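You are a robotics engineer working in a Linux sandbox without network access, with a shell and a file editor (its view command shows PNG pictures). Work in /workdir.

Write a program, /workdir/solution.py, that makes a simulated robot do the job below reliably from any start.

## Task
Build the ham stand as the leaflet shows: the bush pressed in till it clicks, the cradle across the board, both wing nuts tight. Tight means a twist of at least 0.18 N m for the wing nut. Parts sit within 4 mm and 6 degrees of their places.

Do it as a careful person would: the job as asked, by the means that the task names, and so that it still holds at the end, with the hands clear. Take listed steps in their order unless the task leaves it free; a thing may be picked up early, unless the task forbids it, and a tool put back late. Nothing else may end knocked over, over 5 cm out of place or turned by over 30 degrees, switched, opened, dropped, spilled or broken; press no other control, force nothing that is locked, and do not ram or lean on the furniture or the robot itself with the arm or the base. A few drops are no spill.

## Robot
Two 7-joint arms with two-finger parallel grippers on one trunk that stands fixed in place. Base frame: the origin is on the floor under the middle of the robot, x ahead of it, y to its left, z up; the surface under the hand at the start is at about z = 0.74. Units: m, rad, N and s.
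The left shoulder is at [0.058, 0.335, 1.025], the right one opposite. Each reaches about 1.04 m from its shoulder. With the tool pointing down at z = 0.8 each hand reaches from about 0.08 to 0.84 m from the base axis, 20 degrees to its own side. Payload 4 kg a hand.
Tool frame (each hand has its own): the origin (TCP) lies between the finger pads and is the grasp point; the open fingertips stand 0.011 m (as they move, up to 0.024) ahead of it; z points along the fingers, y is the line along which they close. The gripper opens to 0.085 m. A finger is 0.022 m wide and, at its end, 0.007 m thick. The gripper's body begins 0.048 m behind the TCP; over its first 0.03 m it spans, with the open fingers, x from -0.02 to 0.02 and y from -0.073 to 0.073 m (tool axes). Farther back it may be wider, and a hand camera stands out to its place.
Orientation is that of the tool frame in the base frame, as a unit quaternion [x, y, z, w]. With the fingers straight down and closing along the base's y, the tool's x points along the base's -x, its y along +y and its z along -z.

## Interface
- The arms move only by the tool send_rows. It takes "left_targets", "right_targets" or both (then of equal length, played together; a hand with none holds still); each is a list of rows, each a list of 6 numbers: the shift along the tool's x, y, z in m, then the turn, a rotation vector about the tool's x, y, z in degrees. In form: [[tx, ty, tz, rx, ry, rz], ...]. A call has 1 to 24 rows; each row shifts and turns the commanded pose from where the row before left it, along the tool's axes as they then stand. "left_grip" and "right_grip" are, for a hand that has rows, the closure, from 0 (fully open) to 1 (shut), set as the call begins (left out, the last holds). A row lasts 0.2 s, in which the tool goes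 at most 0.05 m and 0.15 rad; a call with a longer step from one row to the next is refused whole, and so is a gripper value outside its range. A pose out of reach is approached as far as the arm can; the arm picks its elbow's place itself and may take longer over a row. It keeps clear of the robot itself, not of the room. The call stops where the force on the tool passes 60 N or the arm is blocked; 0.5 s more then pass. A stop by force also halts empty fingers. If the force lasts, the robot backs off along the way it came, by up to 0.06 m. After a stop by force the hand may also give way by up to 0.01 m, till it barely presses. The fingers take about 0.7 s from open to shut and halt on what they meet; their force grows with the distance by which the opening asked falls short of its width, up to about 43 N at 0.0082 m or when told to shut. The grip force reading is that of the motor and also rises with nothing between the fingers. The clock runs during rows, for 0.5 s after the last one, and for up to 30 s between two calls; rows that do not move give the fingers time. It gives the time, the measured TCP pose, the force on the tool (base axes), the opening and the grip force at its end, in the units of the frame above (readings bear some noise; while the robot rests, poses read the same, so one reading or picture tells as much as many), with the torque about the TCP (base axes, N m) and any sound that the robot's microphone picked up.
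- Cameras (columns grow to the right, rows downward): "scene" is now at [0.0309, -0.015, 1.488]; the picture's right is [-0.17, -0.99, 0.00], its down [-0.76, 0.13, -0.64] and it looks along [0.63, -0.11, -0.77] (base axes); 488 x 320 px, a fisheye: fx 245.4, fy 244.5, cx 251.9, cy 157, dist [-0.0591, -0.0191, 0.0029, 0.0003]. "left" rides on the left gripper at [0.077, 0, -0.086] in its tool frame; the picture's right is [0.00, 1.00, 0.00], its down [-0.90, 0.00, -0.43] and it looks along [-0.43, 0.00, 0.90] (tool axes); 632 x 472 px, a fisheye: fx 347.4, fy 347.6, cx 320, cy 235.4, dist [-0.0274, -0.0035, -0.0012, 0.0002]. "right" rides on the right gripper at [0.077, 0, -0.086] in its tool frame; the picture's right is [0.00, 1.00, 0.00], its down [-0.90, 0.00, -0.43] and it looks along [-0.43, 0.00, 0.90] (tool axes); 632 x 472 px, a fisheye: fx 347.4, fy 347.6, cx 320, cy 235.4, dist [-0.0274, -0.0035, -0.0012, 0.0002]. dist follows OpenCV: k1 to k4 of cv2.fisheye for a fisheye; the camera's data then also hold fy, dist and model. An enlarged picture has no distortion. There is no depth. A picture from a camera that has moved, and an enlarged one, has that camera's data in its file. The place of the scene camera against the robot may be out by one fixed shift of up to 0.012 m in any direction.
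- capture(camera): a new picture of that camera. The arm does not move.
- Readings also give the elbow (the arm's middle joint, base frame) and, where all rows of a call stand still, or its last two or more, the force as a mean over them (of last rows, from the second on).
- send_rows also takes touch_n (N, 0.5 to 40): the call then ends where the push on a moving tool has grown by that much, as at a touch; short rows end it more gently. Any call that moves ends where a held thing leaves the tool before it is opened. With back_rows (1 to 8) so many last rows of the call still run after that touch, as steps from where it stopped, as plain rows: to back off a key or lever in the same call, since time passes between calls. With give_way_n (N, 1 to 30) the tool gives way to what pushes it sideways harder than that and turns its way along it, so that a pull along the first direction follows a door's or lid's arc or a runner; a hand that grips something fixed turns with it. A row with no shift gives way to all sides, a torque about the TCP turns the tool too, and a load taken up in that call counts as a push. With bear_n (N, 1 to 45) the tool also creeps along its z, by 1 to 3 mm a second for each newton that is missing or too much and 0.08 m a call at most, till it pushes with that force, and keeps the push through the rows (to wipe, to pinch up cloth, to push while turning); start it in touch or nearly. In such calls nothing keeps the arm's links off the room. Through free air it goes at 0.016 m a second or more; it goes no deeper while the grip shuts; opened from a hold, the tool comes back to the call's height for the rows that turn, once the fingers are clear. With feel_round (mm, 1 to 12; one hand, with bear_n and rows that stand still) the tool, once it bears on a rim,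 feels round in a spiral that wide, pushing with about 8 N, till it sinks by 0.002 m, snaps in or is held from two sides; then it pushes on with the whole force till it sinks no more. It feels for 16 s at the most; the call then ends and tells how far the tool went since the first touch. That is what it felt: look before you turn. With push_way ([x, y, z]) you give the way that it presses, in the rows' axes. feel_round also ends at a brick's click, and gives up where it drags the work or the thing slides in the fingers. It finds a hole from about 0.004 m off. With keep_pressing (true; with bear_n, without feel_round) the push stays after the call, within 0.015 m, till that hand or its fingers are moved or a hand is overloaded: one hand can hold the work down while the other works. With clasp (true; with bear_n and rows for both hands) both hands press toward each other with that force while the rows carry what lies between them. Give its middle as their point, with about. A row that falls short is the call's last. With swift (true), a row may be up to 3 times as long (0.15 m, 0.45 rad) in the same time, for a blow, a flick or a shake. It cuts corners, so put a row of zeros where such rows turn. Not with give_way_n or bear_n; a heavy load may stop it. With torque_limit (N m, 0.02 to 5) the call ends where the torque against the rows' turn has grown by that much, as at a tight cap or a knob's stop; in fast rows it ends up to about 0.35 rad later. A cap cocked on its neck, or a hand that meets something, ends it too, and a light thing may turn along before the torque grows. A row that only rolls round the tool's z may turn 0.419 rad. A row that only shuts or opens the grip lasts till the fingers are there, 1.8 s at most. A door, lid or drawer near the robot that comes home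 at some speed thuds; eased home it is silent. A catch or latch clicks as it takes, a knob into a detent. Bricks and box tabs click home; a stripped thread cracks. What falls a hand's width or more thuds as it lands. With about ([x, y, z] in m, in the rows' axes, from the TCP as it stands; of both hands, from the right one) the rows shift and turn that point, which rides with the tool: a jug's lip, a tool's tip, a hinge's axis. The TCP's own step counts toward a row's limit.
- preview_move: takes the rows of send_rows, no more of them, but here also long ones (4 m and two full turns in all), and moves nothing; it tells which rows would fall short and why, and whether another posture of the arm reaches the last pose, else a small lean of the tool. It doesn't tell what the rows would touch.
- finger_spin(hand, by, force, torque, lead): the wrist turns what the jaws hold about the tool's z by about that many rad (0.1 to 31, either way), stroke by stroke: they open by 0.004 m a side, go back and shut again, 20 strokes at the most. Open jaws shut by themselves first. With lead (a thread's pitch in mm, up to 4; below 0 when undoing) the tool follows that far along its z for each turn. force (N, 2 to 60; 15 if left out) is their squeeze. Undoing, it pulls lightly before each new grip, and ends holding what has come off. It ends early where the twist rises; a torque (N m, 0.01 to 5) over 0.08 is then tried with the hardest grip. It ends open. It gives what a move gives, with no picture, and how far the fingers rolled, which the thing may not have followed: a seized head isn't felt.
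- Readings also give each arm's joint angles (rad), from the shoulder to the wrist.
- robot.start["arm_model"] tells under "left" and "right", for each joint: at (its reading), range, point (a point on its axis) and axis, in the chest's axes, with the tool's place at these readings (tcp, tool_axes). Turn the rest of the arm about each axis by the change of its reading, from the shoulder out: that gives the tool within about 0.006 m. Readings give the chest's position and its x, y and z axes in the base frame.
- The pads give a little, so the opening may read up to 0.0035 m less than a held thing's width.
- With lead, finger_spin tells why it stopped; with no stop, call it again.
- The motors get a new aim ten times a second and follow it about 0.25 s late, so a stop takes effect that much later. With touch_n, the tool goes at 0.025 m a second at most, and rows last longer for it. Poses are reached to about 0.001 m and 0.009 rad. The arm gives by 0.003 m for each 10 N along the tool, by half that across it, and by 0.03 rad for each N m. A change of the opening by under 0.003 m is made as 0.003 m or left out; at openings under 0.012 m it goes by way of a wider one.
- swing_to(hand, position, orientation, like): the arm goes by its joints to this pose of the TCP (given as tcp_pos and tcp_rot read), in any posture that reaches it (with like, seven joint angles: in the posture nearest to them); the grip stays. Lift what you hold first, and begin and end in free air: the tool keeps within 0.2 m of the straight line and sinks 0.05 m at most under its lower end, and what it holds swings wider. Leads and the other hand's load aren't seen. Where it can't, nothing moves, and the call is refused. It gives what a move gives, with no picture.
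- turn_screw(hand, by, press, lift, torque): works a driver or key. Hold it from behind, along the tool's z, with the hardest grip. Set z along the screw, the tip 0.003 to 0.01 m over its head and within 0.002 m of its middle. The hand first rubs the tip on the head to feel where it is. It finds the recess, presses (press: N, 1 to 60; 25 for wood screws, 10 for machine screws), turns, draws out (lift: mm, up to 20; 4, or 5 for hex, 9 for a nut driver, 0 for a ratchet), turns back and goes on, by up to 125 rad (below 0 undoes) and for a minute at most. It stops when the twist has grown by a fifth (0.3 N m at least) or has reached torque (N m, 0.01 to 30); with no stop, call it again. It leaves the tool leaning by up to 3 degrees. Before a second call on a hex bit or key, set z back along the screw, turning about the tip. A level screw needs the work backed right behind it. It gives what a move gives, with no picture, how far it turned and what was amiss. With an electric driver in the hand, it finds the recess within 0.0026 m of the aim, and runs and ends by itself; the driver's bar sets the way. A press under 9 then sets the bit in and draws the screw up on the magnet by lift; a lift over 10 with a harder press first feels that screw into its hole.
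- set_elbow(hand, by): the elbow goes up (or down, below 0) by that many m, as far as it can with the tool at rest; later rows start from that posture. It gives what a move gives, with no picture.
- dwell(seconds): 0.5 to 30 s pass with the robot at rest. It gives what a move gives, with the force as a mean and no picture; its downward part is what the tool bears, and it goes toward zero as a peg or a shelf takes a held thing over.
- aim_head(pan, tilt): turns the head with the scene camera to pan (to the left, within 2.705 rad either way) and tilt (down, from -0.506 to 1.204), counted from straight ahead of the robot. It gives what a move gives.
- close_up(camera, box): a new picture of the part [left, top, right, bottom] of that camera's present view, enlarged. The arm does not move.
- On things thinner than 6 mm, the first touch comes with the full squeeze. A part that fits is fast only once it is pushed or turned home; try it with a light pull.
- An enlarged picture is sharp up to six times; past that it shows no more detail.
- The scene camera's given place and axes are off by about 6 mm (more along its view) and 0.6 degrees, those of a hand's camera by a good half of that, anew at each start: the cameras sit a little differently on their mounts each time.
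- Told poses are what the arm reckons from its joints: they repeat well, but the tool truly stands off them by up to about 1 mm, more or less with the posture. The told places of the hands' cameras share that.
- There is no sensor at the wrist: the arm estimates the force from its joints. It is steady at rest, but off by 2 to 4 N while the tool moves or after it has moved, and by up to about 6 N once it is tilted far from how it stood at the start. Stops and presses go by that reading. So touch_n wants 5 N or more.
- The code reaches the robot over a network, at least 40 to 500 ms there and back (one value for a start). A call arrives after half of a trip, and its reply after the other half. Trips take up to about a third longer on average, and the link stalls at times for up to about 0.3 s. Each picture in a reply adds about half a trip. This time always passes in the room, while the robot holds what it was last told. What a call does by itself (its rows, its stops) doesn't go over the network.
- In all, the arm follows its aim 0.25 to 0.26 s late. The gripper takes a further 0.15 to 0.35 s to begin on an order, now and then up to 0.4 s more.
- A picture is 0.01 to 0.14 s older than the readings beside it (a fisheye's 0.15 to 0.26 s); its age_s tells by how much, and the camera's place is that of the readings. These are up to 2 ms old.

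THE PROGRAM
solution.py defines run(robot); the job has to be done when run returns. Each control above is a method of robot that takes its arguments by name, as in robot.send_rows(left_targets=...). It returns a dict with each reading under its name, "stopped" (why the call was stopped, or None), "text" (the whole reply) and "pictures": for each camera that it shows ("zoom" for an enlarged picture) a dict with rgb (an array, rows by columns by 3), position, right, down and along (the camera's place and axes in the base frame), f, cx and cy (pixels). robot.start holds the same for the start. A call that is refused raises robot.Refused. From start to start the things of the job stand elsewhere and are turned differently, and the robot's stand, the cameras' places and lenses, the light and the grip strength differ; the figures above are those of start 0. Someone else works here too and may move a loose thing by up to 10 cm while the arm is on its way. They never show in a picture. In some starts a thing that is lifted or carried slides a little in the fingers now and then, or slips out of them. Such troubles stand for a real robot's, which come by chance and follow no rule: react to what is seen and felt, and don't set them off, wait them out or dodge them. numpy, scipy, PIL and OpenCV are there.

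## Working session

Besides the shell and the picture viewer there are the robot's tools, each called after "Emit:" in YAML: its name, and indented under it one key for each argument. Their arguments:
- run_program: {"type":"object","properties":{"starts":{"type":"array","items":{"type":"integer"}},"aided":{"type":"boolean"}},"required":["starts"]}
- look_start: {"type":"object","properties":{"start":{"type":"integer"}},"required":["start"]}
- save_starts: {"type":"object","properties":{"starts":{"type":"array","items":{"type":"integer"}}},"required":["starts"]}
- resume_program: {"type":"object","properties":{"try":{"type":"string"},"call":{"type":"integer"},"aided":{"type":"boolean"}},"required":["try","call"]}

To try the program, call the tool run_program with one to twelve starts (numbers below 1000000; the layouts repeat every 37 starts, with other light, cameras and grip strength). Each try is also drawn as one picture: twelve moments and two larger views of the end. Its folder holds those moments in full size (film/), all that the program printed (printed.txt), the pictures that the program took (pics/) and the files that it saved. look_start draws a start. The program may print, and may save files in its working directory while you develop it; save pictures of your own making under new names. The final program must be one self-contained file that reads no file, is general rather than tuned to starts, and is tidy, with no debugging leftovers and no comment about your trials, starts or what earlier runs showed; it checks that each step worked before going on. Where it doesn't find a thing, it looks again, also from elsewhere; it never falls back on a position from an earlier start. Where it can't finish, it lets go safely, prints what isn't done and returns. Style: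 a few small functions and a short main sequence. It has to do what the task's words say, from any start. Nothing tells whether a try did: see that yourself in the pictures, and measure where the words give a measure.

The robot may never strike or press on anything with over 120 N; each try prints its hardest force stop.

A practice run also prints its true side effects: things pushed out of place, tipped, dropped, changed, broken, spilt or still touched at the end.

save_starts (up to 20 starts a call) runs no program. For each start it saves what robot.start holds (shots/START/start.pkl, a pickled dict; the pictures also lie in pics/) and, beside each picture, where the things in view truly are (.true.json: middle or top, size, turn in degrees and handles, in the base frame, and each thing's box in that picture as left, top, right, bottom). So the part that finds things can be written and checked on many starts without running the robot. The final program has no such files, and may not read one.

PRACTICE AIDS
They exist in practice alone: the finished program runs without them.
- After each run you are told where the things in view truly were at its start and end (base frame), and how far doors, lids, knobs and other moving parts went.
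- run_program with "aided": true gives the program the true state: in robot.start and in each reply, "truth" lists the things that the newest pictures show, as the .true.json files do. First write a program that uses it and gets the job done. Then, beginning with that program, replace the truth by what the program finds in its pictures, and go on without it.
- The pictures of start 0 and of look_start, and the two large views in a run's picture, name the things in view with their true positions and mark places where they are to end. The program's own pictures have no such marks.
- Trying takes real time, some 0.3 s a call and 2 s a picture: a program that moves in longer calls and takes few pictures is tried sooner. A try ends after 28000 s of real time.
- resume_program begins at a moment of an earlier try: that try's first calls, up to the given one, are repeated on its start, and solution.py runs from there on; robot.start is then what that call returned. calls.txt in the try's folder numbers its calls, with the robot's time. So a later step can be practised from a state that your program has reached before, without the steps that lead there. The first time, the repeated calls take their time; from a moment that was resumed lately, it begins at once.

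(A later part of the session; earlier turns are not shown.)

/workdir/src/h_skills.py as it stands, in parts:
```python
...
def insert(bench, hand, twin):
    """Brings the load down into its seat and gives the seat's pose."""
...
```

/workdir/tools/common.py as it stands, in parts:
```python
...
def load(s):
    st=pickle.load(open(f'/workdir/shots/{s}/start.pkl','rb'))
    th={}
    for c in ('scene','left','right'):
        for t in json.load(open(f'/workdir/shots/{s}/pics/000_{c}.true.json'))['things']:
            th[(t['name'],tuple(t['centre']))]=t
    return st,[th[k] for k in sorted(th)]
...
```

```bash
cd /workdir && cat src/i_survey.py src/j_main.py; cat exp/dev.py exp/r1.py tools/res.sh tools/geo.py
```

```text
# ---------------------------------------------------------------- finding things

def head_view(robot, points):
    """The scene camera's enlarged picture round some points."""
    lens = robot.capture(camera="scene")["pictures"]["scene"]
    eye = camera_pose(lens)
    return View(close_up(robot, "scene", lens, carry(inv(eye), points), 300, 0), eye)


def find_big(robot, kind, places):
    """Looks for a big thing with the scene camera, at one place after another; gives its pose or None."""
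    for x, y in places:
        centre = np.array([x, y, TABLE])
        robot.aim_head(pan=float(np.arctan2(y, x) / 2), tilt=0.7 if kind is LEAFLET else 0.85)
        view = head_view(robot, np.vstack([square(centre, 0.3), centre + UP * (0.35 if kind is LEAFLET else 0)]))
        worth, T = spy(Chart(view, centre, 0.2 + kind.solid.size / 2, 3 * MM), kind, kind.lays(4), 6, 8)[0]
        trace("big", [view], kind.solid, T, worth, T)
        if worth > 0.5:
            ray = carry(T, kind.solid.middle) - spot(view.pose)
            return shift(*ray / ray[2] * (kind.rests[0][2, 3] + TABLE - T[2, 3])) @ levelled(T, STANDING)
    return None


def find_furniture(bench):
    """Finds the board, the trays at its ends and the leaflet behind it."""
    pose = find_big(bench.robot, BOARD, [(0.65, 0.07), (0.65, -0.15), (0.65, 0.25), (0.5, 0), (0.8, 0)])
    if pose is None:
        raise Trouble("the board is not to be seen")
    if bench.board.pose is None or norm(spot(pose) - spot(bench.board.pose)) > 15 * MM or swivel(pose, bench.board.pose) > 4:
        bench.shift_board(pose)
    x, y = spot(pose)[:2]
    for tray, side in zip(bench.trays, (0.33, -0.33)):
        tray.pose = find_big(bench.robot, TRAY, [(x - 0.05, y + side), (x - 0.05, y + 1.4 * side)])
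    bench.leaflet.pose = find_big(bench.robot, LEAFLET, [(x + 0.25, y + side) for side in (0, 0.2, -0.2)])


def refit_flat(hand, thing, view):
    """Betters the pose of the board or a tray from a wide view."""
    T, match, _ = fit([view], thing.kind.solid, thing.pose, freedom((10, 10, 0.01), (0.002, 0.002, 2)))
    trace("flat", [view], thing.kind.solid, T, match, thing.pose)
    return T if match > SEEN else thing.pose


def confirm(hand, kind, guess, relief):
    """Makes sure of a sighting in a closer picture and in one from aside; gives the pose or None."""
    points = carry(guess, kind.solid.points)
    views = [hand.view(points, relief.blockers)]
    T, match, _ = identify(views, kind, guess, relief)
    trace("cand", kind.name, match, views[0].tint(kind, T), carry(T, kind.solid.middle) / MM)
    if match < SURE or views[0].tint(kind, T) < 0.4:
        return None
    views = look(hand, points, relief, views)
    T, match, _ = identify(views, kind, T, relief)
    trace("ground", match, hover(kind, T, relief) / MM)
    return T if match > SURE and -5 * MM < hover(kind, T, relief) < 15 * MM else None


SURE = 0.65


def survey(bench, hand, centre, wanted):
    """Looks for the wanted things round a place, the big ones first."""
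    view = hand.view(square(centre, 0.2), widest=420)
    for tray in bench.trays:
        if tray.pose is not None and norm(spot(tray.pose) - centre) < 0.05:
            tray.pose = refit_flat(hand, tray, view)
    chart = Chart(view, centre, 0.27, 1.2 * MM)
    on_board = norm((carry(inv(bench.board.pose), centre) / [0.22, 0.3, 1])[:2]) < 1
    for kind in sorted({thing.kind for thing in wanted}, key=lambda kind: -kind.solid.size):
        lays = [raised(poses, height * MM) for poses in kind.lays(np.clip(0.4 / kind.solid.size, 3, 15))
                for height in (6, 27)[:1 + on_board]]
        doubts = 0
        for worth, guess in spy(chart, kind, lays, 6, 3, known_parts(bench)):
            missing = [thing for thing in wanted if thing.kind is kind and thing.pose is None]
            trace("worth", kind.name, worth, spot(guess) / MM) if missing and (worth > 0.4 or not doubts) else None
            if not missing or worth < 0.5 or doubts == 3:
                break
            relief, taken = bench.relief(hand), view.sample(view.cover(known_parts(bench)), view.pixels(kind.top(guess))[None])
            if taken.mean() < 0.4 and hover(kind, guess, relief) > -12 * MM:
                missing[0].pose = confirm(hand, kind, guess, relief)
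                doubts += missing[0].pose is None


def known_parts(bench):
    return [shape for thing in bench.parts + [bench.holder] for shape in thing.shapes]


def find_parts(bench, wanted, places):
    """Looks for things at some places, and then all over the table, the nearest places first."""
    middle = spot(bench.board.pose)
    grid = [middle + [x, y, 0] for x, y in product((-0.15, 0.02, 0.19), np.arange(-0.6, 0.7, 0.2))]
    grid.sort(key=lambda point: min(norm(point - place) for place in places[-1:]))
    for place in places + grid:
        if all(thing.pose is not None for thing in wanted if thing.seat is not None):
            return
        centre = np.r_[place[:2], TABLE]
        hand = vantage(bench, bench.hands, square(centre + 30 * MM * UP, 0.08), FROM_ABOVE)
        if hand:
            survey(bench, hand, centre, [thing for thing in wanted if thing.pose is None])


def find_again(bench, thing):
    """Looks anew at a thing that is in doubt, and searches for it if it has gone."""
    if thing is bench.board:
        for hand in bench.hands:
            hand.park(bench.relief(hand))
        return find_furniture(bench)
    middle, hand = thing.middle, vantage(bench, bench.hands, thing.points, FROM_ASIDE)
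    views = look(hand, thing.points, bench.relief(hand)) if hand else []
    found = views and identify(views, thing.kind, thing.pose, bench.relief(thing, *bench.hands))
    if found and found.match > SURE:
        thing.pose = found.pose
        near = norm(thing.middle - carry(bench.board.pose @ thing.seat, thing.kind.solid.middle)) < 12 * MM
        thing.seated = near and sits(thing.kind, thing.pose, find_seat(bench, thing, views))
    else:
        thing.pose, thing.seated = None, False
        find_parts(bench, [thing], [middle])


# ---------------------------------------------------------------- the job

def take_stock(bench):
    """Tunes the hands' cameras and finds everything on the table."""
    for hand in bench.hands:
        hand.park(bench.relief(hand))
        hand.calibrate()
    find_furniture(bench)
    find_parts(bench, bench.parts + [bench.holder], [spot(tray.pose) for tray in bench.trays if tray.pose is not None])
    cradle = next(part for part in bench.parts if part.kind is CRADLE)
    if bench.holder.pose is None and cradle.pose is not None and cradle.pose[2, 2] > 0.9:
        bench.holder.pose = cradle.pose @ shift(z=-MM)


def advance(bench, part):
    """Does the next thing that a part needs."""
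    if part.pose is None:
        find_parts(bench, [part], [spot(bench.board.pose)])
    if part.pose is None:
        raise Trouble(f"the {part.kind.name} is not to be seen")
    if part.seated:
        return (press_home if part.kind is BUSH else screw_down)(bench, part)
    move = next_move(bench, part)
    if pick(bench, move):
        (seat_part if move.seats else set_down)(bench, move.hand, move.goal)
        move.thing.shunned.clear()


def let_go(bench):
    """Empties the hands and takes them up from the things."""
    for hand in bench.hands:
        thing, hand.load = hand.load, None
        if thing:
            hand.open(0)
            hand.load = thing if hand.width > EMPTY else None
        if hand.load:
            put_aside(bench, hand)
        if bench.relief(hand).room(hand.pose[None], hand.hull(), 10)[0] < 10 * MM:
            hand.glide(backed(hand.pose, STANDOFF), pace=15 * MM, touch_n=12)


def attempt(bench, step, *arguments):
    """Runs a step; notes the things that a mishap in it leaves in doubt."""
    try:
        step(bench, *arguments)
    except (Trouble, bench.robot.Refused) as trouble:
        print(f"Mishap: {trouble}.")
        trace("TROUBLE", trouble)
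        bench.doubts += [thing for thing in getattr(trouble, "doubts", ()) if thing not in bench.doubts]
        bench.mishaps += 1


def next_step(bench):
    """Clears up after a mishap, or else goes on with the first part that is not done."""
    let_go(bench)
    if bench.doubts:
        find_again(bench, bench.doubts.pop(0))
    else:
        advance(bench, bench.undone[0])


def build(bench):
    for _ in range(100):
        if bench.undone and bench.mishaps < 25:
            attempt(bench, next_step)


# ================= development harness (never in the final program)
import pickle, os, time, traceback
np.set_printoptions(suppress=True, linewidth=160, precision=2)
LOG = open('log.txt', 'w'); COUNT = [0, 0.0]; NPIC = [0]
def log(*a): print('[%d %.0fs]' % tuple(COUNT), *[('%.2f' % x if isinstance(x, float) else x) for x in a], file=LOG, flush=True)
def six(T):
    u = untwist(T); return np.round(np.r_[u[:3] * 1000, np.degrees(u[3:])], 2)
def trace(tag, *a):
    if a and isinstance(a[0], list) and a[0] and isinstance(a[0][0], View):
        views, solid, T, match, guess = a[:5]
        NPIC[0] += 1; ims = []
        for v in views:
            im = v.rgb.copy(); e = Edges(v, solid, T)
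            for p, g in zip(e.origin, e.found(T)):
                cv2.circle(im, (int(p[0] * 16), int(p[1] * 16)), 18, (0, 255, 0) if g > .6 else (255, 0, 0), -1, cv2.LINE_AA, 4)
            ims.append(cv2.resize(im, (632, 632)))
        cv2.imwrite('v%03d_%s.jpg' % (NPIC[0], tag), np.hstack(ims)[..., ::-1])
        names = {id(k.solid): k.name for k in globals().values() if isinstance(k, Kind)}
        pickle.dump(dict(tag=tag, kind=names.get(id(solid)), T=T, guess=guess, match=match, views=[dict(jpg=cv2.imencode('.png', v.rgb)[1], f=v.f, centre=v.centre, pose=v.pose,
            blockers=[(names.get(id(s), 'body' if s is PALM else 'BODY' if s is BODY else round(2 * (s.high[1] * 1000 - 36))), P) for s, P in v.blockers]) for v in views]), open('v%03d.pkl' % NPIC[0], 'wb'))
        m = solid.middle
        log('v%03d' % NPIC[0], tag, names.get(id(solid)), 'match %.2f' % match, 'moved', (carry(T, m) - carry(guess, m)) * 1000, six(T @ inv(guess))[3:], 'at', np.round(spot(T) * 1000, 1), *a[5:])
    else:
        log(tag, *a)
class Proxy:
    def __init__(s, robot): s.r = robot; s.start = robot.start; s.Refused = robot.Refused
    def __getattr__(s, name):
        def call(**k):
            try: r = getattr(s.r, name)(**k)
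            except s.r.Refused as e:
                log('REFUSED', name, str(e)[:300]); raise
            COUNT[0] += 1; COUNT[1] = r.get('clock', COUNT[1])
            snd = [l for l in r['text'].split('\n') if 'sound' in l.lower() or 'heard' in l.lower()]
            if snd: log('   SOUND', snd)
            if r.get('stopped') and 'as much as was asked' not in r['stopped']: log('   STOP', name, r['stopped'])
            return r
        return call
def save_state(bench, tag):
    hs = [dict(mount=h.mount, stand=h.stand, drift=h.drift, pose=h.pose, angles=h.angles, width=h.width, load=bench.parts.index(h.load) if h.load else None, in_hand=h.in_hand) for h in bench.hands]
    pickle.dump(dict(start=bench.first, count=list(COUNT), hands=hs, things=[(t.pose, t.seated, t.fast) for t in bench.things]), open('state_%d.pkl' % COUNT[0], 'wb'))
    log('STATE', tag, rss(), 'cpu %.0f' % time.process_time())
def load_state(robot, path):
    st = pickle.load(open(path, 'rb')); now = robot.start; robot.start = st['start']
    bench = Bench(robot); bench.first = st['start']; COUNT[:] = st['count']
    now = robot.dwell(seconds=0.5)
    for h, s in zip(bench.hands, st['hands']):
        h.mount = s['mount']; h.stand = s.get('stand'); h.drift = s.get('drift', np.eye(4)); h.in_hand = s['in_hand']; h.load = None if s['load'] is None else bench.parts[s['load']]; h.note(now)
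    for t, (p, f, *g) in zip(bench.things, st['things']): t.pose, t.seated, t.fast = p, f, g[0] if g else t.fast or f
    return bench
RESUME = None
_advance = advance
def advance(bench, part):
    save_state(bench, part.kind.name); return _advance(bench, part)
def run(robot):
    robot = Proxy(robot)
    try:
        if RESUME: bench = load_state(robot, RESUME)
        else:
            bench = Bench(robot); bench.first = robot.start; take_stock(bench)
        build(bench)
        for hand in bench.hands: hand.park(bench.relief(hand))
        log('DONE', [p.kind.name for p in bench.parts if not (p.seated and p.fast)])
    except Exception:
        log(traceback.format_exc())
#!/bin/bash
# res.sh RUN CALL [harness]: build solution.py resuming from a state (no args: from the start)
cd /workdir
if [ -n "$1" ] && [ "$1" != "-" ]; then d=$(ls -d /workdir/runs/$1* | tail -1); echo "RESUME='$d/state_$2.pkl'" > exp/_resume.py; else echo "RESUME=None" > exp/_resume.py; fi
tools/b.sh ${3:-exp/r1.py} exp/_resume.py
import sys, time, pickle, glob; sys.path.insert(0,'/workdir/tools')
from common import loadpic, save, load
for _f in sorted(glob.glob('/workdir/src/[a-y]_*.py')): exec(compile(open(_f).read(),_f,'exec'))
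np.set_printoptions(suppress=True,linewidth=160,precision=3)
def camera_pose(picture):
    T = shift(*picture["position"]); u, _, v = np.linalg.svd(np.array([picture[k] for k in ("right", "down", "along")]).T); T[:3, :3] = u @ v
    return T
def overlay(view, solid, T, im=None, k=1):
    im=view.rgb.copy() if im is None else im
    e=Edges(view,solid,T); f=e.found(T)
    for p,g in zip(e.origin,f):
        cv2.circle(im,(int(p[0]*16),int(p[1]*16)),16*k,(0,255,0) if g>.6 else (255,0,0),-1,cv2.LINE_AA,4)
    return im
def sheet(path,ims,cols=3,scale=1):
    h=max(i.shape[0] for i in ims); w=max(i.shape[1] for i in ims)
    M=np.zeros((h*((len(ims)+cols-1)//cols),w*cols,3),np.uint8)
    for k,i in enumerate(ims): M[k//cols*h:k//cols*h+i.shape[0],k%cols*w:k%cols*w+i.shape[1]]=i
    save(path,cv2.resize(M,None,fx=scale,fy=scale,interpolation=cv2.INTER_AREA))
def six(T): 
    u=untwist(T); return np.round(np.r_[u[:3]*1000,np.degrees(u[3:])],2)
def shape_fit(make,params,views,poses,tie,fixed=(),rounds=4,reach=2*MM):
    """joint Gauss-Newton over shape parameters; views is a list of view groups, each group with its own pose"""
    from scipy.spatial import cKDTree
    params=dict(params); poses=list(poses); guess=list(poses)
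    names=[k for k in params if k not in fixed]
    for it in range(rounds):
        S=make(**params)
        poses=[fit(vs,S,T,tie)[0] for vs,T,g in zip(views,poses,guess)]
        alt=[make(**{**params,k:params[k]+0.04}) for k in names]
        A=np.eye(len(names))/ (2.0)**2; b=np.zeros(len(names))
        for vs,T,g in zip(views,poses,guess):
            Hpp=tie.copy(); Hps=0; Hss=0; bs=0; bp=np.zeros(6)
            for v in vs:
                e=Edges(v,S,T); gap,sure,lever=e.pulls(T,max(reach/2*0.55**it,0.2*MM))
                idx=cKDTree(S.points).query(e.points)[1]; cols=[]
                for a in alt:
                    d,j=cKDTree(np.c_[a.points,np.abs(a.tangents)*3*MM]).query(np.c_[e.points,np.abs(S.tangents[idx])*3*MM])
                    dp=a.points[j]-e.points; t=S.tangents[idx]; dp-=t*np.sum(dp*t,1)[:,None]
                    dp[norm(dp,axis=1)>0.1*MM]=0
                    cols.append(np.sum((dp@T[:3,:3].T)*lever[:,:3],1)/0.04)
                Js=np.array(cols).T; w=sure*40/max(len(gap),40)/(0.15*MM)**2
                Hpp=Hpp+lever.T@(lever*w[:,None]); Hps=Hps+lever.T@(Js*w[:,None]); Hss=Hss+Js.T@(Js*w[:,None])
                bp=bp+lever.T@(w*gap); bs=bs+Js.T@(w*gap)
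            A+=Hss-Hps.T@np.linalg.solve(Hpp,Hps); b+=bs-Hps.T@np.linalg.solve(Hpp,bp)
        d=np.linalg.solve(A,b); sd=np.sqrt(np.diag(inv(A)))
        for k,x in zip(names,d): params[k]+=x
    print({k:'%.2f±%.2f'%(params[k],s) for k,s in zip(names,sd)})
    S=make(**params)
    res=[fit(vs,S,T,tie) for vs,T,g in zip(views,poses,guess)]
    for r,g in zip(res,guess): print('   match %.2f'%r[1],'d',np.round((spot(r[0])-spot(g))*1000,1),np.round(np.degrees(untwist(r[0]@inv(g))[3:]),2))
    return [overlay(v,S,r[0]) for vs,r in zip(views,res) for v in vs]
KINDS={k.name:k for k in list(globals().values()) if isinstance(k,Kind)}
def reload_views(path):
    d=pickle.load(open(path,'rb')); vs=[]
    for v in d['views']:
        bl=[(KINDS[n].solid if n in KINDS else PALM if n=='body' else BODY if n=='BODY' else fingers(n),P) for n,P in v['blockers']]
        vs.append(View(dict(rgb=cv2.imdecode(v['jpg'],1),f=v['f'],cx=v['centre'][0],cy=v['centre'][1]),v['pose'],bl))
    return d,vs

def trace(*a): pass
def state(run,n):
    st=pickle.load(open(glob.glob('/workdir/runs/%s*/state_%d.pkl'%(run,n))[0],'rb'))
    class R: Refused=KeyError
    r=R(); r.start=st['start']; bench=Bench(r)
    for h,s in zip(bench.hands,st['hands']): h.mount,h.pose,h.angles,h.width=s['mount'],s['pose'],s['angles'],s['width']
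    for t,(p,f,g) in zip(bench.things,st['things']): t.pose,t.seated,t.fast=p,f,g
    return bench
```

```bash
cd /workdir && cat tools/b.sh tools/mock.py tools/truth.py tools/sm.py tools/lg.sh tools/pics.py tools/sub.py; ls runs | tail -20; ls shots; ls shots/0 shots/0/pics; du -sh runs
```

```text
#!/bin/bash
# b.sh extra...: sources + dev harness + extra
cd /workdir; cat src/[a-y]_*.py exp/dev.py "$@" > solution.py; python3 -m py_compile solution.py
"""dev: runs the planning side on a perfect kinematic robot. mock.py [-v] starts..."""
exec(open('/workdir/tools/geo.py').read()); exec(open('/workdir/tools/truth.py').read())
import traceback
VERB = '-v' in sys.argv; CLOCK = [0.0]; NOTES = []
def trace(tag, *a):
    if tag in ('plan', 'noway', 'TROUBLE', 'SHORT', 'WEAK') or VERB and tag in ('vantage', 'route'):
        NOTES.append(tag + ' ' + ' '.join(('%.1f' % x if isinstance(x, float) else str(x)) for x in a))
class R: Refused = KeyError
def six(T): return 0
def _place(self, pose, angles=None):
    if angles is None:
        q, c = self.arm.postures(pose[None]); d = np.abs(q[0] - self.angles).sum(1); angles = q[0, d.argmin()]
        if norm(spot(self.arm.tool_pose(angles[None])[0]) - spot(pose)) > 0.02 or np.any(angles < self.arm.limits[:, 0]) or np.any(angles > self.arm.limits[:, 1]):
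            trace('SHORT', self.name, np.round(angles, 2))
    self.force = 0; self.pose, self.angles, self.reply = pose, angles, dict(stopped=None, text='')
    if self.load: self.load.pose = self.pose @ self.in_hand
def _send(self, rows, **o):
    for r in rows: _place(self, self.pose @ twist(r))
    CLOCK[0] += 0.8 + 0.2 * len(rows)
    if 'bear_n' in o: self.heard += 'snap'
    self.force = 0
def _swing(self, st):
    CLOCK[0] += 1.6 + 3 * np.abs(st.angles - self.angles).max(); _place(self, st.pose, st.angles); return True
WIDTH = [0]
def _open(self, opening):
    self.width = (opening or WIDTH[0]) * MM; WIDTH[0] = 0 if not opening else WIDTH[0]; CLOCK[0] += 1
class V:
    def __init__(s, pose, blockers): s.pose, s.blockers = pose, list(blockers)
def _view(self, points, blockers=(), widest=330):
    CLOCK[0] += 1.2; return V(self.pose @ self.mount, [(self.fingers, self.pose), (PALM, self.pose), *blockers])
Hand.send, Hand.swing, Hand.open, Hand.view, Hand.settle = _send, _swing, _open, _view, lambda self: None
def fit(views, solid, guess, tie, tries=0):
    n = []
    for v in views:
        p, _ = solid.seen_from(carry(inv(guess), spot(v.pose))); p = carry(guess, p)
        others = [(s, T) for s, T in v.blockers if s is not solid or norm(spot(T) - spot(guess)) > solid.size / 4]
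        n.append((~hidden(p, spot(v.pose), others)).sum() / len(p))
    name = [k for k in KINDS if KINDS[k].solid is solid][0]
    if min(n) < 0.09 and tries < 6: trace('WEAK', name, np.round(n, 2))
    return Fit(guess, 0.9, 50)
def measure(views, kind, guess, relief, play):
    if len(views) < 2: trace('WEAK', kind.name, 'one view')
    return fit(views, kind.solid, guess, None)
_pick = pick
def pick(bench, move):
    WIDTH[0] = move.thing.kind.grips[1][move.grip]; return _pick(bench, move)
def identify(views, kind, guess, relief): return measure(views, kind, guess, relief, 3)
def screw_down(bench, nut):
    hand, midway = upright_over(bench, carry(nut.pose, FORK_DEPTH * UP), FORK)
    bench.make_way(hand); hand.open(FORK)
    hand.reach(backed(midway, LIFT), bench.relief(hand), [midway @ turn("z", roll) for roll in np.linspace(-STROKE, STROKE, 11)])
    if angle(midway[:3, 2], -UP) > 13: trace('WEAK', 'fork', hand.name, angle(midway[:3, 2], -UP))
    nut.fast = True
FLOOR = [0]
_peck, _set_down = peck, set_down
def peck(hand, seat, tries): FLOOR[0] = seat[2, 3]; return _peck(hand, seat, tries)
def set_down(bench, hand, pose): FLOOR[0] = pose[2, 3]; return _set_down(bench, hand, pose)
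def lower(hand, level, force, pace=0):
    hand.glide(raised(hand.pose, max(level, FLOOR[0]) - hand.load.pose[2, 3])); return hand.load.pose[2, 3] - level
def find_parts(*a): raise RuntimeError('lost')
if 'screw_on' not in globals():
    def screw_on(*a): pass
def setup(s):
    st, ts = load(s); r = R(); r.start = st; bench = Bench(r)
    for k, p in truth_things(ts):
        [t for t in bench.things if t.kind is k and t.pose is None][0].pose = p
    x, y = spot(bench.board.pose)[:2]
    bench.leaflet.pose = shift(x + 0.28, y, TABLE)
    return bench
def play(s, change=None):
    bench = setup(s); CLOCK[0] = 0; t0 = time.time(); print('start', s, spot(bench.board.pose), flush=True)
    if change: change(bench)
    for hand in bench.hands: hand.park(bench.relief(hand))
    for thing in bench.parts:
        NOTES.clear(); t1, c1 = time.time(), CLOCK[0]
        try:
            if thing.pose is None: raise RuntimeError('not in truth')
            for _ in range(6):
                if not thing.done: advance(bench, thing)
            bad = not thing.done
        except Exception as e:
            NOTES.append('FAIL %r' % e); bad = True
            if VERB: traceback.print_exc(limit=-3)
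        if bad:
            for h in bench.hands: h.load = None; _place(h, h.home, h.arm.posture([h.home], h.angles)[0])
            thing.pose, thing.seated, thing.fast = bench.board.pose @ thing.seat, True, True
        if VERB or bad or any(not n.startswith('plan') for n in NOTES) or len(NOTES) > 2:
            print('  %-8s %3.0fs cpu %.0f |' % (thing.kind.name, CLOCK[0] - c1, time.time() - t1), ' | '.join(NOTES).replace('plan ' + thing.kind.name, ''), flush=True)
    print('  total %.0f s, cpu %.0f' % (CLOCK[0], time.time() - t0))
if __name__ == '__main__':
    for s in [int(a) for a in sys.argv[1:] if a != '-v']: play(s)
def truth_things(ts):
    """dev: poses from truth entries"""
    out=[]
    for t in ts:
        n=t['name']; c=np.array(t['centre']); R=turn('z',t['yaw']); lo,hi=t['foot_top_z']; tilt=t['tilt']
        def mid(kind,R): return shift(*c)@R@shift(*-kind.solid.middle)
        if n=='ham stand board': out.append((BOARD,shift(c[0],c[1],0.767)@turn('z',t['yaw']+90)))
        elif 'tray' in n: out.append((TRAY,shift(c[0],c[1],0.74)@turn('z',t['yaw']+90)))
        elif n=='upright': out.append((UPRIGHT,mid(UPRIGHT,turn('z',t['yaw']-90)@ON_BACK)))
        elif n=='spacer sleeve': out.append((SLEEVE,mid(SLEEVE,R)))
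        elif n=='brace panel': out.append((BRACE,mid(BRACE,turn('z',90)@ON_SIDE)))
        elif n=='hoof saddle': out.append((SADDLE,mid(SADDLE,turn('z',t['yaw']+90))))
        elif n=='clamp bar': out.append((BAR,mid(BAR,turn('z',t['yaw']+90))))
        elif n=='hip cradle': out.append((CRADLE,mid(CRADLE,turn('z',t['yaw']+90)@(ON_SIDE if tilt>45 else STANDING))))
        elif n=='drip dish': out.append((DISH,mid(DISH,turn('z',t['yaw']+90))))
        elif n=='swivel bush': out.append((BUSH,mid(BUSH,R)))
        elif n=='wing nut': out.append((NUT,mid(NUT,R@(ON_SIDE@turn("z",17) if tilt>45 else STANDING))))
    return out
"""sm.py RUN...: short summary of runs"""
import sys, glob, re
for a in sys.argv[1:]:
  for d in sorted(glob.glob('/workdir/runs/%s*' % a)):
    print('==', d.split('/')[-1]); out = []; last = None
    for l in open(d + '/log.txt'):
        l = re.sub(r'(\.\d\d)\d+', r'\1', l.rstrip()); l = re.sub(' +', ' ', l).replace('[ ', '[').replace('np.float64', '').replace('np.float32', '')
        m = re.match(r'\[(\d+) (\d+)s\] (.*)', l)
        if not m: out.append('\n   ' + l[:150]); continue
        c, t, s = m.groups(); w = s.split()
        if w[0] == 'STATE': out.append('\n %s/%ss %s' % (c, t, s[6:s.index(' [')])); mem = s[s.index(' ['):]
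        elif w[0] == 'plan': p = w[-7:]; out.append(' <%s w%s %s c%.0f t%.0f>%.0f>' % (p[0][0], p[1], 'seat' if p[3] == 'True' else 'STOP', float(p[4]), float(p[5]), float(p[6])))
        elif w[0] == 'peck': out.append(' p' if 'None' in s else ' P')
        elif w[0] == 'stroke': out.append('T' if 'torque' in s else 's' if 'None' in s else '?')
        elif w[0] == 'press': out.append(' press' + w[1])
        elif w[0] == 'down': out.append(' z%s' % s.split('[')[1].split()[2])
        elif w[0] == 'arc': out.append(' arc')
        elif w[0] == 'SOUND': out.append(' ' + s[8:60])
        elif w[0] in ('TROUBLE', 'DONE', 'noway', 'Traceback') or w[0] == 'STOP' and 'torque' not in s: out.append(' !%s %s!' % (c, s[:110]))
        elif re.match(r'v\d+', w[0]) and w[1] not in ('measure', 'flat', 'big'):
            mt = float(re.search(r'match (\S+)', s)[1]); mv = [float(x) for x in re.search(r'moved \[(.*?)\]', s)[1].split()]
            rot = [float(x) for x in re.search(r'moved \[.*?\] \[(.*?)\]', s)[1].split()]
            big = max(map(abs, mv)) > 4 or w[1] != 'nut' and max(map(abs, rot)) > 3
            if mt < 0.7 or big: out.append(' %s:%s%.2f%s' % (w[0], w[1], mt, '(%s|%s)' % (','.join('%.0f' % x for x in mv), ','.join('%.0f' % x for x in rot)) if big else ''))
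            if w[1] == 'bar': out.append(' gap' + w[-1])
    print(''.join(out), '| last', c, t, mem if 'mem' in dir() else '')
#!/bin/bash
# lg.sh RUN [from-call]: short log
d=$(ls -d /workdir/runs/$1* | tail -1)
awk -v from=${2:-0} '{ if (match($0,/^\[[0-9]+/)) c=substr($0,2,RLENGTH-1)+0; if (c>=from) print }' $d/log.txt | sed 's/\(\.[0-9][0-9]\)[0-9]*/\1/g; s/  */ /g; s/stopped in row.*asked.*/touch/' | sed "s/np.float32//g; s/np.float64//g" | grep -v "poise\|route" | cut -c1-${3:-150}
"""pics.py RUN n[:side] ... -> view/a.png (halves of overlays, 3 to a row)"""
import sys, glob, cv2, numpy as np
d = sorted(glob.glob('/workdir/runs/%s*' % sys.argv[1]))[-1]; ims = []
for a in sys.argv[2:]:
    n, _, side = a.partition(':'); im = cv2.imread(glob.glob('%s/v%03d_*.jpg' % (d, int(n)))[0])
    for k in ([int(side)] if side else range(im.shape[1] // 632)):
        t = im[:, 632 * k:632 * k + 632].copy(); cv2.putText(t, a, (5, 22), 0, 0.7, (0, 255, 255), 2); ims.append(t)
cols = 2 if len(ims) in (2, 4) else min(3, len(ims)); ims += [ims[0] * 0] * (-len(ims) % cols)
M = np.vstack([np.hstack(ims[i:i + cols]) for i in range(0, len(ims), cols)]); s = min(1, 1300 / M.shape[1])
cv2.imwrite('/workdir/view/a.png', cv2.resize(M, None, fx=s, fy=s, interpolation=cv2.INTER_AREA))
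def sub(path, a, b, n=1):
    path = '/workdir/' + path if not path.startswith('/') else path
    s = open(path).read(); assert s.count(a) >= 1, (path, a[:80]); open(path, 'w').write(s.replace(a, b) if n == 0 else s.replace(a, b, n))
def between(path, a, b, new):
    """replaces from the start of a up to (not including) b; b None: to the end"""
    path = '/workdir/' + path if not path.startswith('/') else path
    s = open(path).read(); i = s.index(a); j = s.index(b, i + 1) if b else len(s); open(path, 'w').write(s[:i] + new + s[j:])
020_start3
021_start3
022_start3
023_start3
024_start3
025_start3
026_start3
027_start3
028_start3
029_start3
030_start0
030_start1
030_start11
030_start2
030_start5
030_start9
031_start9
032_start0
032_start5
032_start9
0
1
10
11
12
13
14
15
16
17
18
19
2
3
4
5
6
7
8
9
shots/0:
pics
start.pkl

shots/0/pics:
000_left.json
000_left.png
000_left.true.json
000_right.json
000_right.png
000_right.true.json
000_scene.json
000_scene.png
000_scene.true.json
2.9G	runs
```

```bash
cd /workdir && cat tools/common.py; python3 - <<'E'
import sys; sys.path.insert(0,'tools')
from common import load
import numpy as np
for s in range(20):
    st,ts=load(s)
    b=[t for t in ts if t['name']=='ham stand board'][0]
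    print(s,'board',np.round(b['centre'][:2],3),b['yaw'],'|',' '.join('%s:%d/z%.0f'%(t['name'].split()[-1],t['tilt'],t['foot_top_z'][0]*1000-744) for t in ts if t['name'] not in ('ham stand board',) and (t['tilt']>3 or t['foot_top_z'][0]>0.7465)), len(ts))
print(sorted({t['name'] for t in ts}))
E
```

```text
import pickle, json, numpy as np, cv2
def load(s):
    st=pickle.load(open(f'/workdir/shots/{s}/start.pkl','rb'))
    th={}
    for c in ('scene','left','right'):
        for t in json.load(open(f'/workdir/shots/{s}/pics/000_{c}.true.json'))['things']:
            th[(t['name'],tuple(t['centre']))]=t
    return st,[th[k] for k in sorted(th)]
def project(pic,P):
    P=np.asarray(P,float); d=P-np.asarray(pic['position'])
    x=d@np.asarray(pic['right']); y=d@np.asarray(pic['down']); z=d@np.asarray(pic['along'])
    if pic.get('model')=='fisheye':
        r=np.hypot(x,y); th=np.arctan2(r,z); k=pic['dist']
        td=th*(1+k[0]*th**2+k[1]*th**4+k[2]*th**6+k[3]*th**8)
        s=td/np.maximum(r,1e-9)
        return np.stack([pic['f']*x*s+pic['cx'],pic.get('fy',pic['f'])*y*s+pic['cy']],-1)
    return np.stack([pic['f']*x/z+pic['cx'],pic.get('fy',pic['f'])*y/z+pic['cy']],-1)
def ortho(pic,c,z,half=(0.2,0.15),res=0.001):
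    xs=c[0]+half[0]-np.arange(int(2*half[0]/res))*res
    ys=c[1]+half[1]-np.arange(int(2*half[1]/res))*res
    X,Y=np.meshgrid(xs,ys,indexing='ij')
    uv=project(pic,np.stack([X,Y,np.full_like(X,z)],-1)).astype(np.float32)
    return cv2.remap(np.ascontiguousarray(pic['rgb']),uv[...,0],uv[...,1],cv2.INTER_CUBIC)
def loadpic(path):
    d=json.load(open(path.replace('.png','.json')))
    d['rgb']=cv2.imread(path)[...,::-1].copy()
    return d
def save(path,rgb): cv2.imwrite(path,np.ascontiguousarray(rgb[...,::-1]))
0 board [0.725 0.07 ] -90.0 | panel:90/z8 bar:0/z8 upright:90/z0 upright:90/z0 nut:90/z0 nut:90/z0 15
1 board [0.575 0.07 ] -90.0 | panel:90/z8 bar:0/z8 upright:90/z0 upright:90/z0 nut:90/z-5 nut:90/z-5 16
2 board [ 0.575 -0.03 ] -90.0 | panel:90/z8 bar:0/z8 upright:90/z0 upright:90/z0 nut:90/z0 16
3 board [0.675 0.02 ] -90.0 | panel:90/z8 bar:0/z8 upright:90/z0 upright:90/z0 nut:90/z0 16
4 board [0.625 0.07 ] -90.0 | panel:90/z8 bar:0/z8 upright:90/z0 upright:90/z0 nut:90/z0 nut:90/z0 15
5 board [0.625 0.17 ] -90.0 | panel:90/z8 bar:0/z8 upright:90/z0 upright:90/z0 nut:90/z0 nut:90/z0 15
6 board [0.575 0.12 ] -90.0 | panel:90/z8 bar:0/z8 upright:90/z0 upright:90/z0 nut:90/z0 nut:90/z0 14
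7 board [0.675 0.02 ] -90.0 | panel:90/z8 bar:0/z8 upright:90/z0 upright:90/z0 nut:90/z0 nut:90/z-5 14
8 board [0.575 0.17 ] -90.0 | panel:90/z8 bar:0/z8 upright:90/z0 upright:90/z0 nut:90/z0 nut:90/z0 16
9 board [0.625 0.02 ] -90.0 | panel:90/z8 bar:0/z8 cradle:67/z-18 upright:90/z0 upright:90/z0 nut:90/z0 16
10 board [0.725 0.02 ] -90.0 | panel:90/z8 bar:0/z8 upright:90/z0 upright:90/z0 nut:90/z0 nut:90/z0 14
11 board [0.675 0.07 ] -90.0 | panel:90/z8 bar:0/z8 upright:90/z0 upright:90/z0 nut:90/z0 nut:90/z0 15
12 board [0.675 0.02 ] -90.0 | panel:90/z8 bar:0/z8 upright:90/z0 upright:90/z0 nut:90/z0 nut:90/z0 14
13 board [0.625 0.07 ] -90.0 | panel:90/z8 bar:0/z8 upright:90/z0 upright:90/z0 nut:90/z0 15
14 board [ 0.625 -0.03 ] -90.0 | panel:90/z8 bar:0/z8 upright:90/z0 upright:90/z0 nut:90/z-5 14
15 board [0.725 0.12 ] -90.0 | panel:90/z8 bar:0/z8 upright:90/z0 upright:90/z0 nut:90/z0 nut:90/z0 15
16 board [0.575 0.02 ] -90.0 | panel:90/z8 bar:0/z8 upright:90/z0 upright:90/z0 nut:90/z0 16
17 board [0.625 0.17 ] -90.0 | panel:90/z8 bar:0/z8 upright:90/z0 upright:90/z0 14
18 board [0.675 0.07 ] -90.0 | panel:90/z8 bar:0/z8 upright:90/z0 upright:90/z0 nut:90/z0 15
19 board [0.725 0.12 ] -90.0 | panel:90/z8 bar:0/z8 upright:90/z0 upright:90/z0 nut:90/z0 14
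['brace panel', 'clamp bar', 'drip dish', 'green spares tray', 'ham stand board', 'hip cradle', 'hoof saddle', 'spacer sleeve', 'swivel bush', 'upright', 'wing nut']
```

```bash
cd /workdir && python3 tools/sm.py 032; ls runs/032_start9 | grep -v '^v' | head -40
```

```text
== 032_start0

 116/171s dish <r w3 seat c9 t15>15> v070:board0.36(-4,4,-1|0,-0,-0) !140 TROUBLE the board is not where it was!
 161/249s dish <l w56 seat c3 t15>15> v078:board0.40(-2,5,-0|0,-0,-0) !185 TROUBLE the board is not where it was!
 206/316s dish <l w56 seat c3 t15>15> v086:board0.36 !228 TROUBLE the board is not where it was!
 249/385s dish <l w56 seat c6 t30>30> v092:load0.89(-0,3,-2|3,0,-0) v094:board0.31(-1,5,-4|-0,-0,0) !271 TROUBLE the board is not where it was!
 292/459s dish <l w56 seat c6 t30>30> v102:board0.31 !314 TROUBLE the board is not where it was!
 335/527s dish <r w56 seat c6 t45>45> v109:load0.84(2,1,5|3,0,-0) v110:board0.39(-4,4,-3|0,-0,-0) !359 TROUBLE the board is not where it was!
 380/604s dish <r w56 seat c7 t45>45> !387 TROUBLE the dish is not where it was!
 415/668s dish <l w56 seat c5 t15>15> v124:board0.38 !439 TROUBLE the board is not where it was!
 460/758s dish <l w3 seat c9 t15>15> v132:board0.31(-2,4,-1|-0,0,2) !483 TROUBLE the board is not where it was!
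 503/826s dish <l w56 seat c8 t15>15> arc v140:board0.30 !527 TROUBLE the board is not where it was!
 548/902s dish <l w3 seat c9 t15>15> v147:load0.71(-5,1,-1|-0,-0,-0) v148:board0.32 !572 TROUBLE the board is not where it was!
 594/990s dish <r w56 STOP c9 t0>0>
 613/1022s dish <l w56 seat c3 t15>15> v158:board0.46(-1,5,-0|0,-0,-1) !638 TROUBLE the board is not where it was!
 659/1095s dish <l w56 seat c3 t15>15> v166:board0.38 !681 TROUBLE the board is not where it was!
 702/1168s dish <l w56 seat c6 t30>30> v172:load0.94(-0,2,-4|12,0,-0) v173:load0.84(-1,-1,5|-12,0,0) v174:board0.43(-13,0,-5|-0,0,0) !725 TROUBLE the board is not where it was!
 746/1242s dish <l w56 seat c6 t30>30> v182:board0.31 !768 TROUBLE the board is not where it was!
 790/1324s dish <r w56 seat c6 t45>45> v188:load0.80(-0,-0,-4|-1,0,0) v190:board0.36 !814 TROUBLE the board is not where it was!
 835/1406s dish <r w56 seat c6 t45>45> v198:board0.46(-5,6,0|0,-0,0) !857 TROUBLE the board is not where it was!
 878/1482s dish <l w3 seat c9 t15>15> v205:load0.69 v206:board0.27 !902 TROUBLE the board is not where it was!
 922/1549s dish <l w3 seat c9 t15>15> v213:load0.70(-5,1,1|-1,0,0) v214:board0.32 !945 TROUBLE the board is not where it was!
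 965/1618s dish <r w3 seat c9 t15>15> v222:board0.37(-3,5,-1|-0,0,-0) !989 TROUBLE the board is not where it was!
 1010/1690s dish <r w3 seat c9 t15>15> v230:board0.33(-1,4,-1|0,-0,0) !1033 TROUBLE the board is not where it was!
 1054/1764s dish <l w56 seat c8 t15>15> !1067 STOP swing_to stopped (left hand): the held thing left the tool; the commanded pose is now the measured one! !1067 TROUBLE the dish slipped!
 1104/1853s dish <l w56 seat c9 t15>15> v246:board0.35(0,4,1|0,0,1) !1128 TROUBLE the board is not where it was!
 1149/1935s dish <r w56 STOP c9 t0>0>
 1168/1982s dish <l w56 seat c3 t15>15> !1181 STOP swing_to stopped (left hand): the held thing left the tool; the commanded pose is now the measured one! !1181 TROUBLE the dish slipped!
 1206/2051s dish <l w56 seat c3 t15>15> v260:board0.40 !1228 TROUBLE the board is not where it was! !1231 DONE ['dish', 'bush', 'cradle', 'upright', 'upright', 'brace', 'saddle', 'sleeve', 'sleeve', 'bar', 'wing nut'! | last 1231 2101  ['657', '524'] cpu 241
== 032_start5

 110/170s dish <r w56 seat c4 t30>30> v066:board0.84(-9,-6,1|-0,0,-1) p z1.13
 148/237s bush <r w30 seat c3 t0>0> p z2.03
 183/294s bush press15 press25 heard: snap'] press35
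 193/323s cradle <r w22 seat c1 t15>15> p z-1.07
 233/392s upright <l w56 STOP c13 t15>75>
 255/441s upright <l w16 seat c3 t15>15> p z1.18
 297/512s upright <l w56 STOP c13 t0>90> arc arc v094:load0.78(0,-2,-1|-5,0,-0)
 321/565s upright <l w16 seat c3 t15>15> !339 STOP swing_to stopped (left hand): the held thing left the tool; the commanded pose is now the measured one! !339 TROUBLE the upright slipped!
 359/643s upright <l w16 seat c3 t15>15> p z0.91
 405/743s brace <r w79 STOP c11 t15>75> arc
 429/792s brace <l w12 seat c1 t0>0>
    [-1.71 -0.02 -0.52]] p z-0.61
 470/870s saddle <l w50 seat c3 t15>15>
    [0.86 0.23 -0.55]] p z0.2
 510/945s sleeve <l w15 seat c1 t0>0> p z-0.33
 549/1027s sleeve <l w15 seat c1 t0>0> p z0.29
 587/1091s bar <l w22 seat c6 t15>15> !601 TROUBLE the fingers missed the bar!
 610/1131s bar <l w22 seat c6 t15>15> !625 TROUBLE the fingers missed the bar!
 634/1178s bar <l w22 seat c10 t30>30>
    [-0.74 -0.24 -1.64]] p z-0.59
 670/1239s wing nut <r w37 seat c6 t0>90> p z0.53
 710/1315s wing nutssssssssssssT !798 STOP send_rows stopped in row 2 (left hand): the held thing left the tool; the commanded pose is now the measu!T !806 STOP send_rows stopped in row 3 (left hand): the held thing left the tool; the commanded pose is now the measu! gap0.50
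 814/1546s wing nut <l w15 seat cinf t90>180> !814 TROUBLE no hand can bring the wing nut to its place!
 814/1546s wing nut <l w15 seat cinf t90>180> !814 TROUBLE no hand can bring the wing nut to its place!
 814/1546s wing nut <l w15 seat cinf t90>180> !814 TROUBLE no hand can bring the wing nut to its place!
 814/1546s wing nut <l w15 seat cinf t90>180> !814 TROUBLE no hand can bring the wing nut to its place!
 814/1546s wing nut <l w15 seat cinf t90>180> !814 TROUBLE no hand can bring the wing nut to its place!
 814/1546s wing nut <l w15 seat cinf t90>180> !814 TROUBLE no hand can bring the wing nut to its place!
 814/1546s wing nut <l w15 seat cinf t90>180> !814 TROUBLE no hand can bring the wing nut to its place!
 814/1546s wing nut <l w15 seat cinf t90>180> !814 TROUBLE no hand can bring the wing nut to its place!
 814/1546s wing nut <l w15 seat cinf t90>180> !814 TROUBLE no hand can bring the wing nut to its place!
 814/1546s wing nut <l w15 seat cinf t90>180> !814 TROUBLE no hand can bring the wing nut to its place!
 814/1546s wing nut <l w15 seat cinf t90>180> !814 TROUBLE no hand can bring the wing nut to its place!
 814/1546s wing nut <l w15 seat cinf t90>180> !814 TROUBLE no hand can bring the wing nut to its place!
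 814/1546s wing nut <l w15 seat cinf t90>180> !814 TROUBLE no hand can bring the wing nut to its place!
 814/1546s wing nut <l w15 seat cinf t90>180> !814 TROUBLE no hand can bring the wing nut to its place!
 814/1546s wing nut <l w15 seat cinf t90>180> !814 TROUBLE no hand can bring the wing nut to its place!
 814/1546s wing nut <l w15 seat cinf t90>180> !814 TROUBLE no hand can bring the wing nut to its place!
 814/1546s wing nut <l w15 seat cinf t90>180> !814 TROUBLE no hand can bring the wing nut to its place!
 814/1546s wing nut <l w15 seat cinf t90>180> !814 TROUBLE no hand can bring the wing nut to its place!
 814/1546s wing nut <l w15 seat cinf t90>180> !814 TROUBLE no hand can bring the wing nut to its place!
 814/1546s wing nut <l w15 seat cinf t90>180> !814 TROUBLE no hand can bring the wing nut to its place!
 814/1546s wing nut <l w15 seat cinf t90>180> !814 TROUBLE no hand can bring the wing nut to its place!
 814/1546s wing nut <l w15 seat cinf t90>180> !814 TROUBLE no hand can bring the wing nut to its place! !816 DONE ['wing nut']! | last 816 1580  ['708', '507'] cpu 191
== 032_start9

 243/381s dish <r w56 seat c1 t0>0> v095:board0.78(7,-9,1|-0,0,-1) p z1.8
 282/440s bush <r w30 seat c3 t0>0> p z1.64
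 320/495s bush heard: snap'] press15
 327/512s cradle <r w22 STOP c11 t22>60> arc
 382/620s cradle <r w22 seat c1 t0>0> arc p z-0.88
 420/678s upright <l w56 seat c6 t0>90> arc p z1.13
 465/749s upright <l w56 STOP c13 t15>75>
 488/800s upright <l w16 seat c3 t15>15> p z0.71
 531/867s brace <r w79 STOP c12 t30>60> arc
 555/910s brace <l w12 seat c1 t0>0>
    [-0.8 -0.94 0.16]] P P P P
    [-1.26 -0.75 0.55]] P P P P p z-1.1
 642/1036s saddle <r w50 seat c6 t30>30>
    [2.33 -1.26 2.1 ]] p z-0.06
 681/1100s sleeve <l w15 seat c3 t15>15> p z0.13
 721/1163s sleeve <l w15 seat c1 t0>0> v165:bearer0.83(-4,0,-2|-0,-0,-1) p z-0.03
 763/1226s bar <r w22 seat c5 t30>30>
    [-0.72 -0.72 0.09]] p z-0.44
 802/1288s wing nut <r w37 seat c4 t30>30> p z0.11
 838/1351s wing nutssssssssssssTT gap1.51
 941/1553s wing nut <r w37 seat c7 t0>90> arc p z0.35
 978/1612s wing nutssssssssssssTT !1073 STOP send_rows stopped in row 3 (left hand): the held thing left the tool; the commanded pose is now the measu! gap0.37 !1083 DONE []! | last 1083 1819  ['683', '573'] cpu 273
calls.txt
film
film.png
log.txt
pics
printed.txt
solution.py
state_243.pkl
state_282.pkl
state_320.pkl
state_327.pkl
state_382.pkl
state_420.pkl
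state_465.pkl
state_488.pkl
state_531.pkl
state_555.pkl
state_642.pkl
state_681.pkl
state_721.pkl
state_763.pkl
state_802.pkl
state_838.pkl
state_941.pkl
state_978.pkl
```

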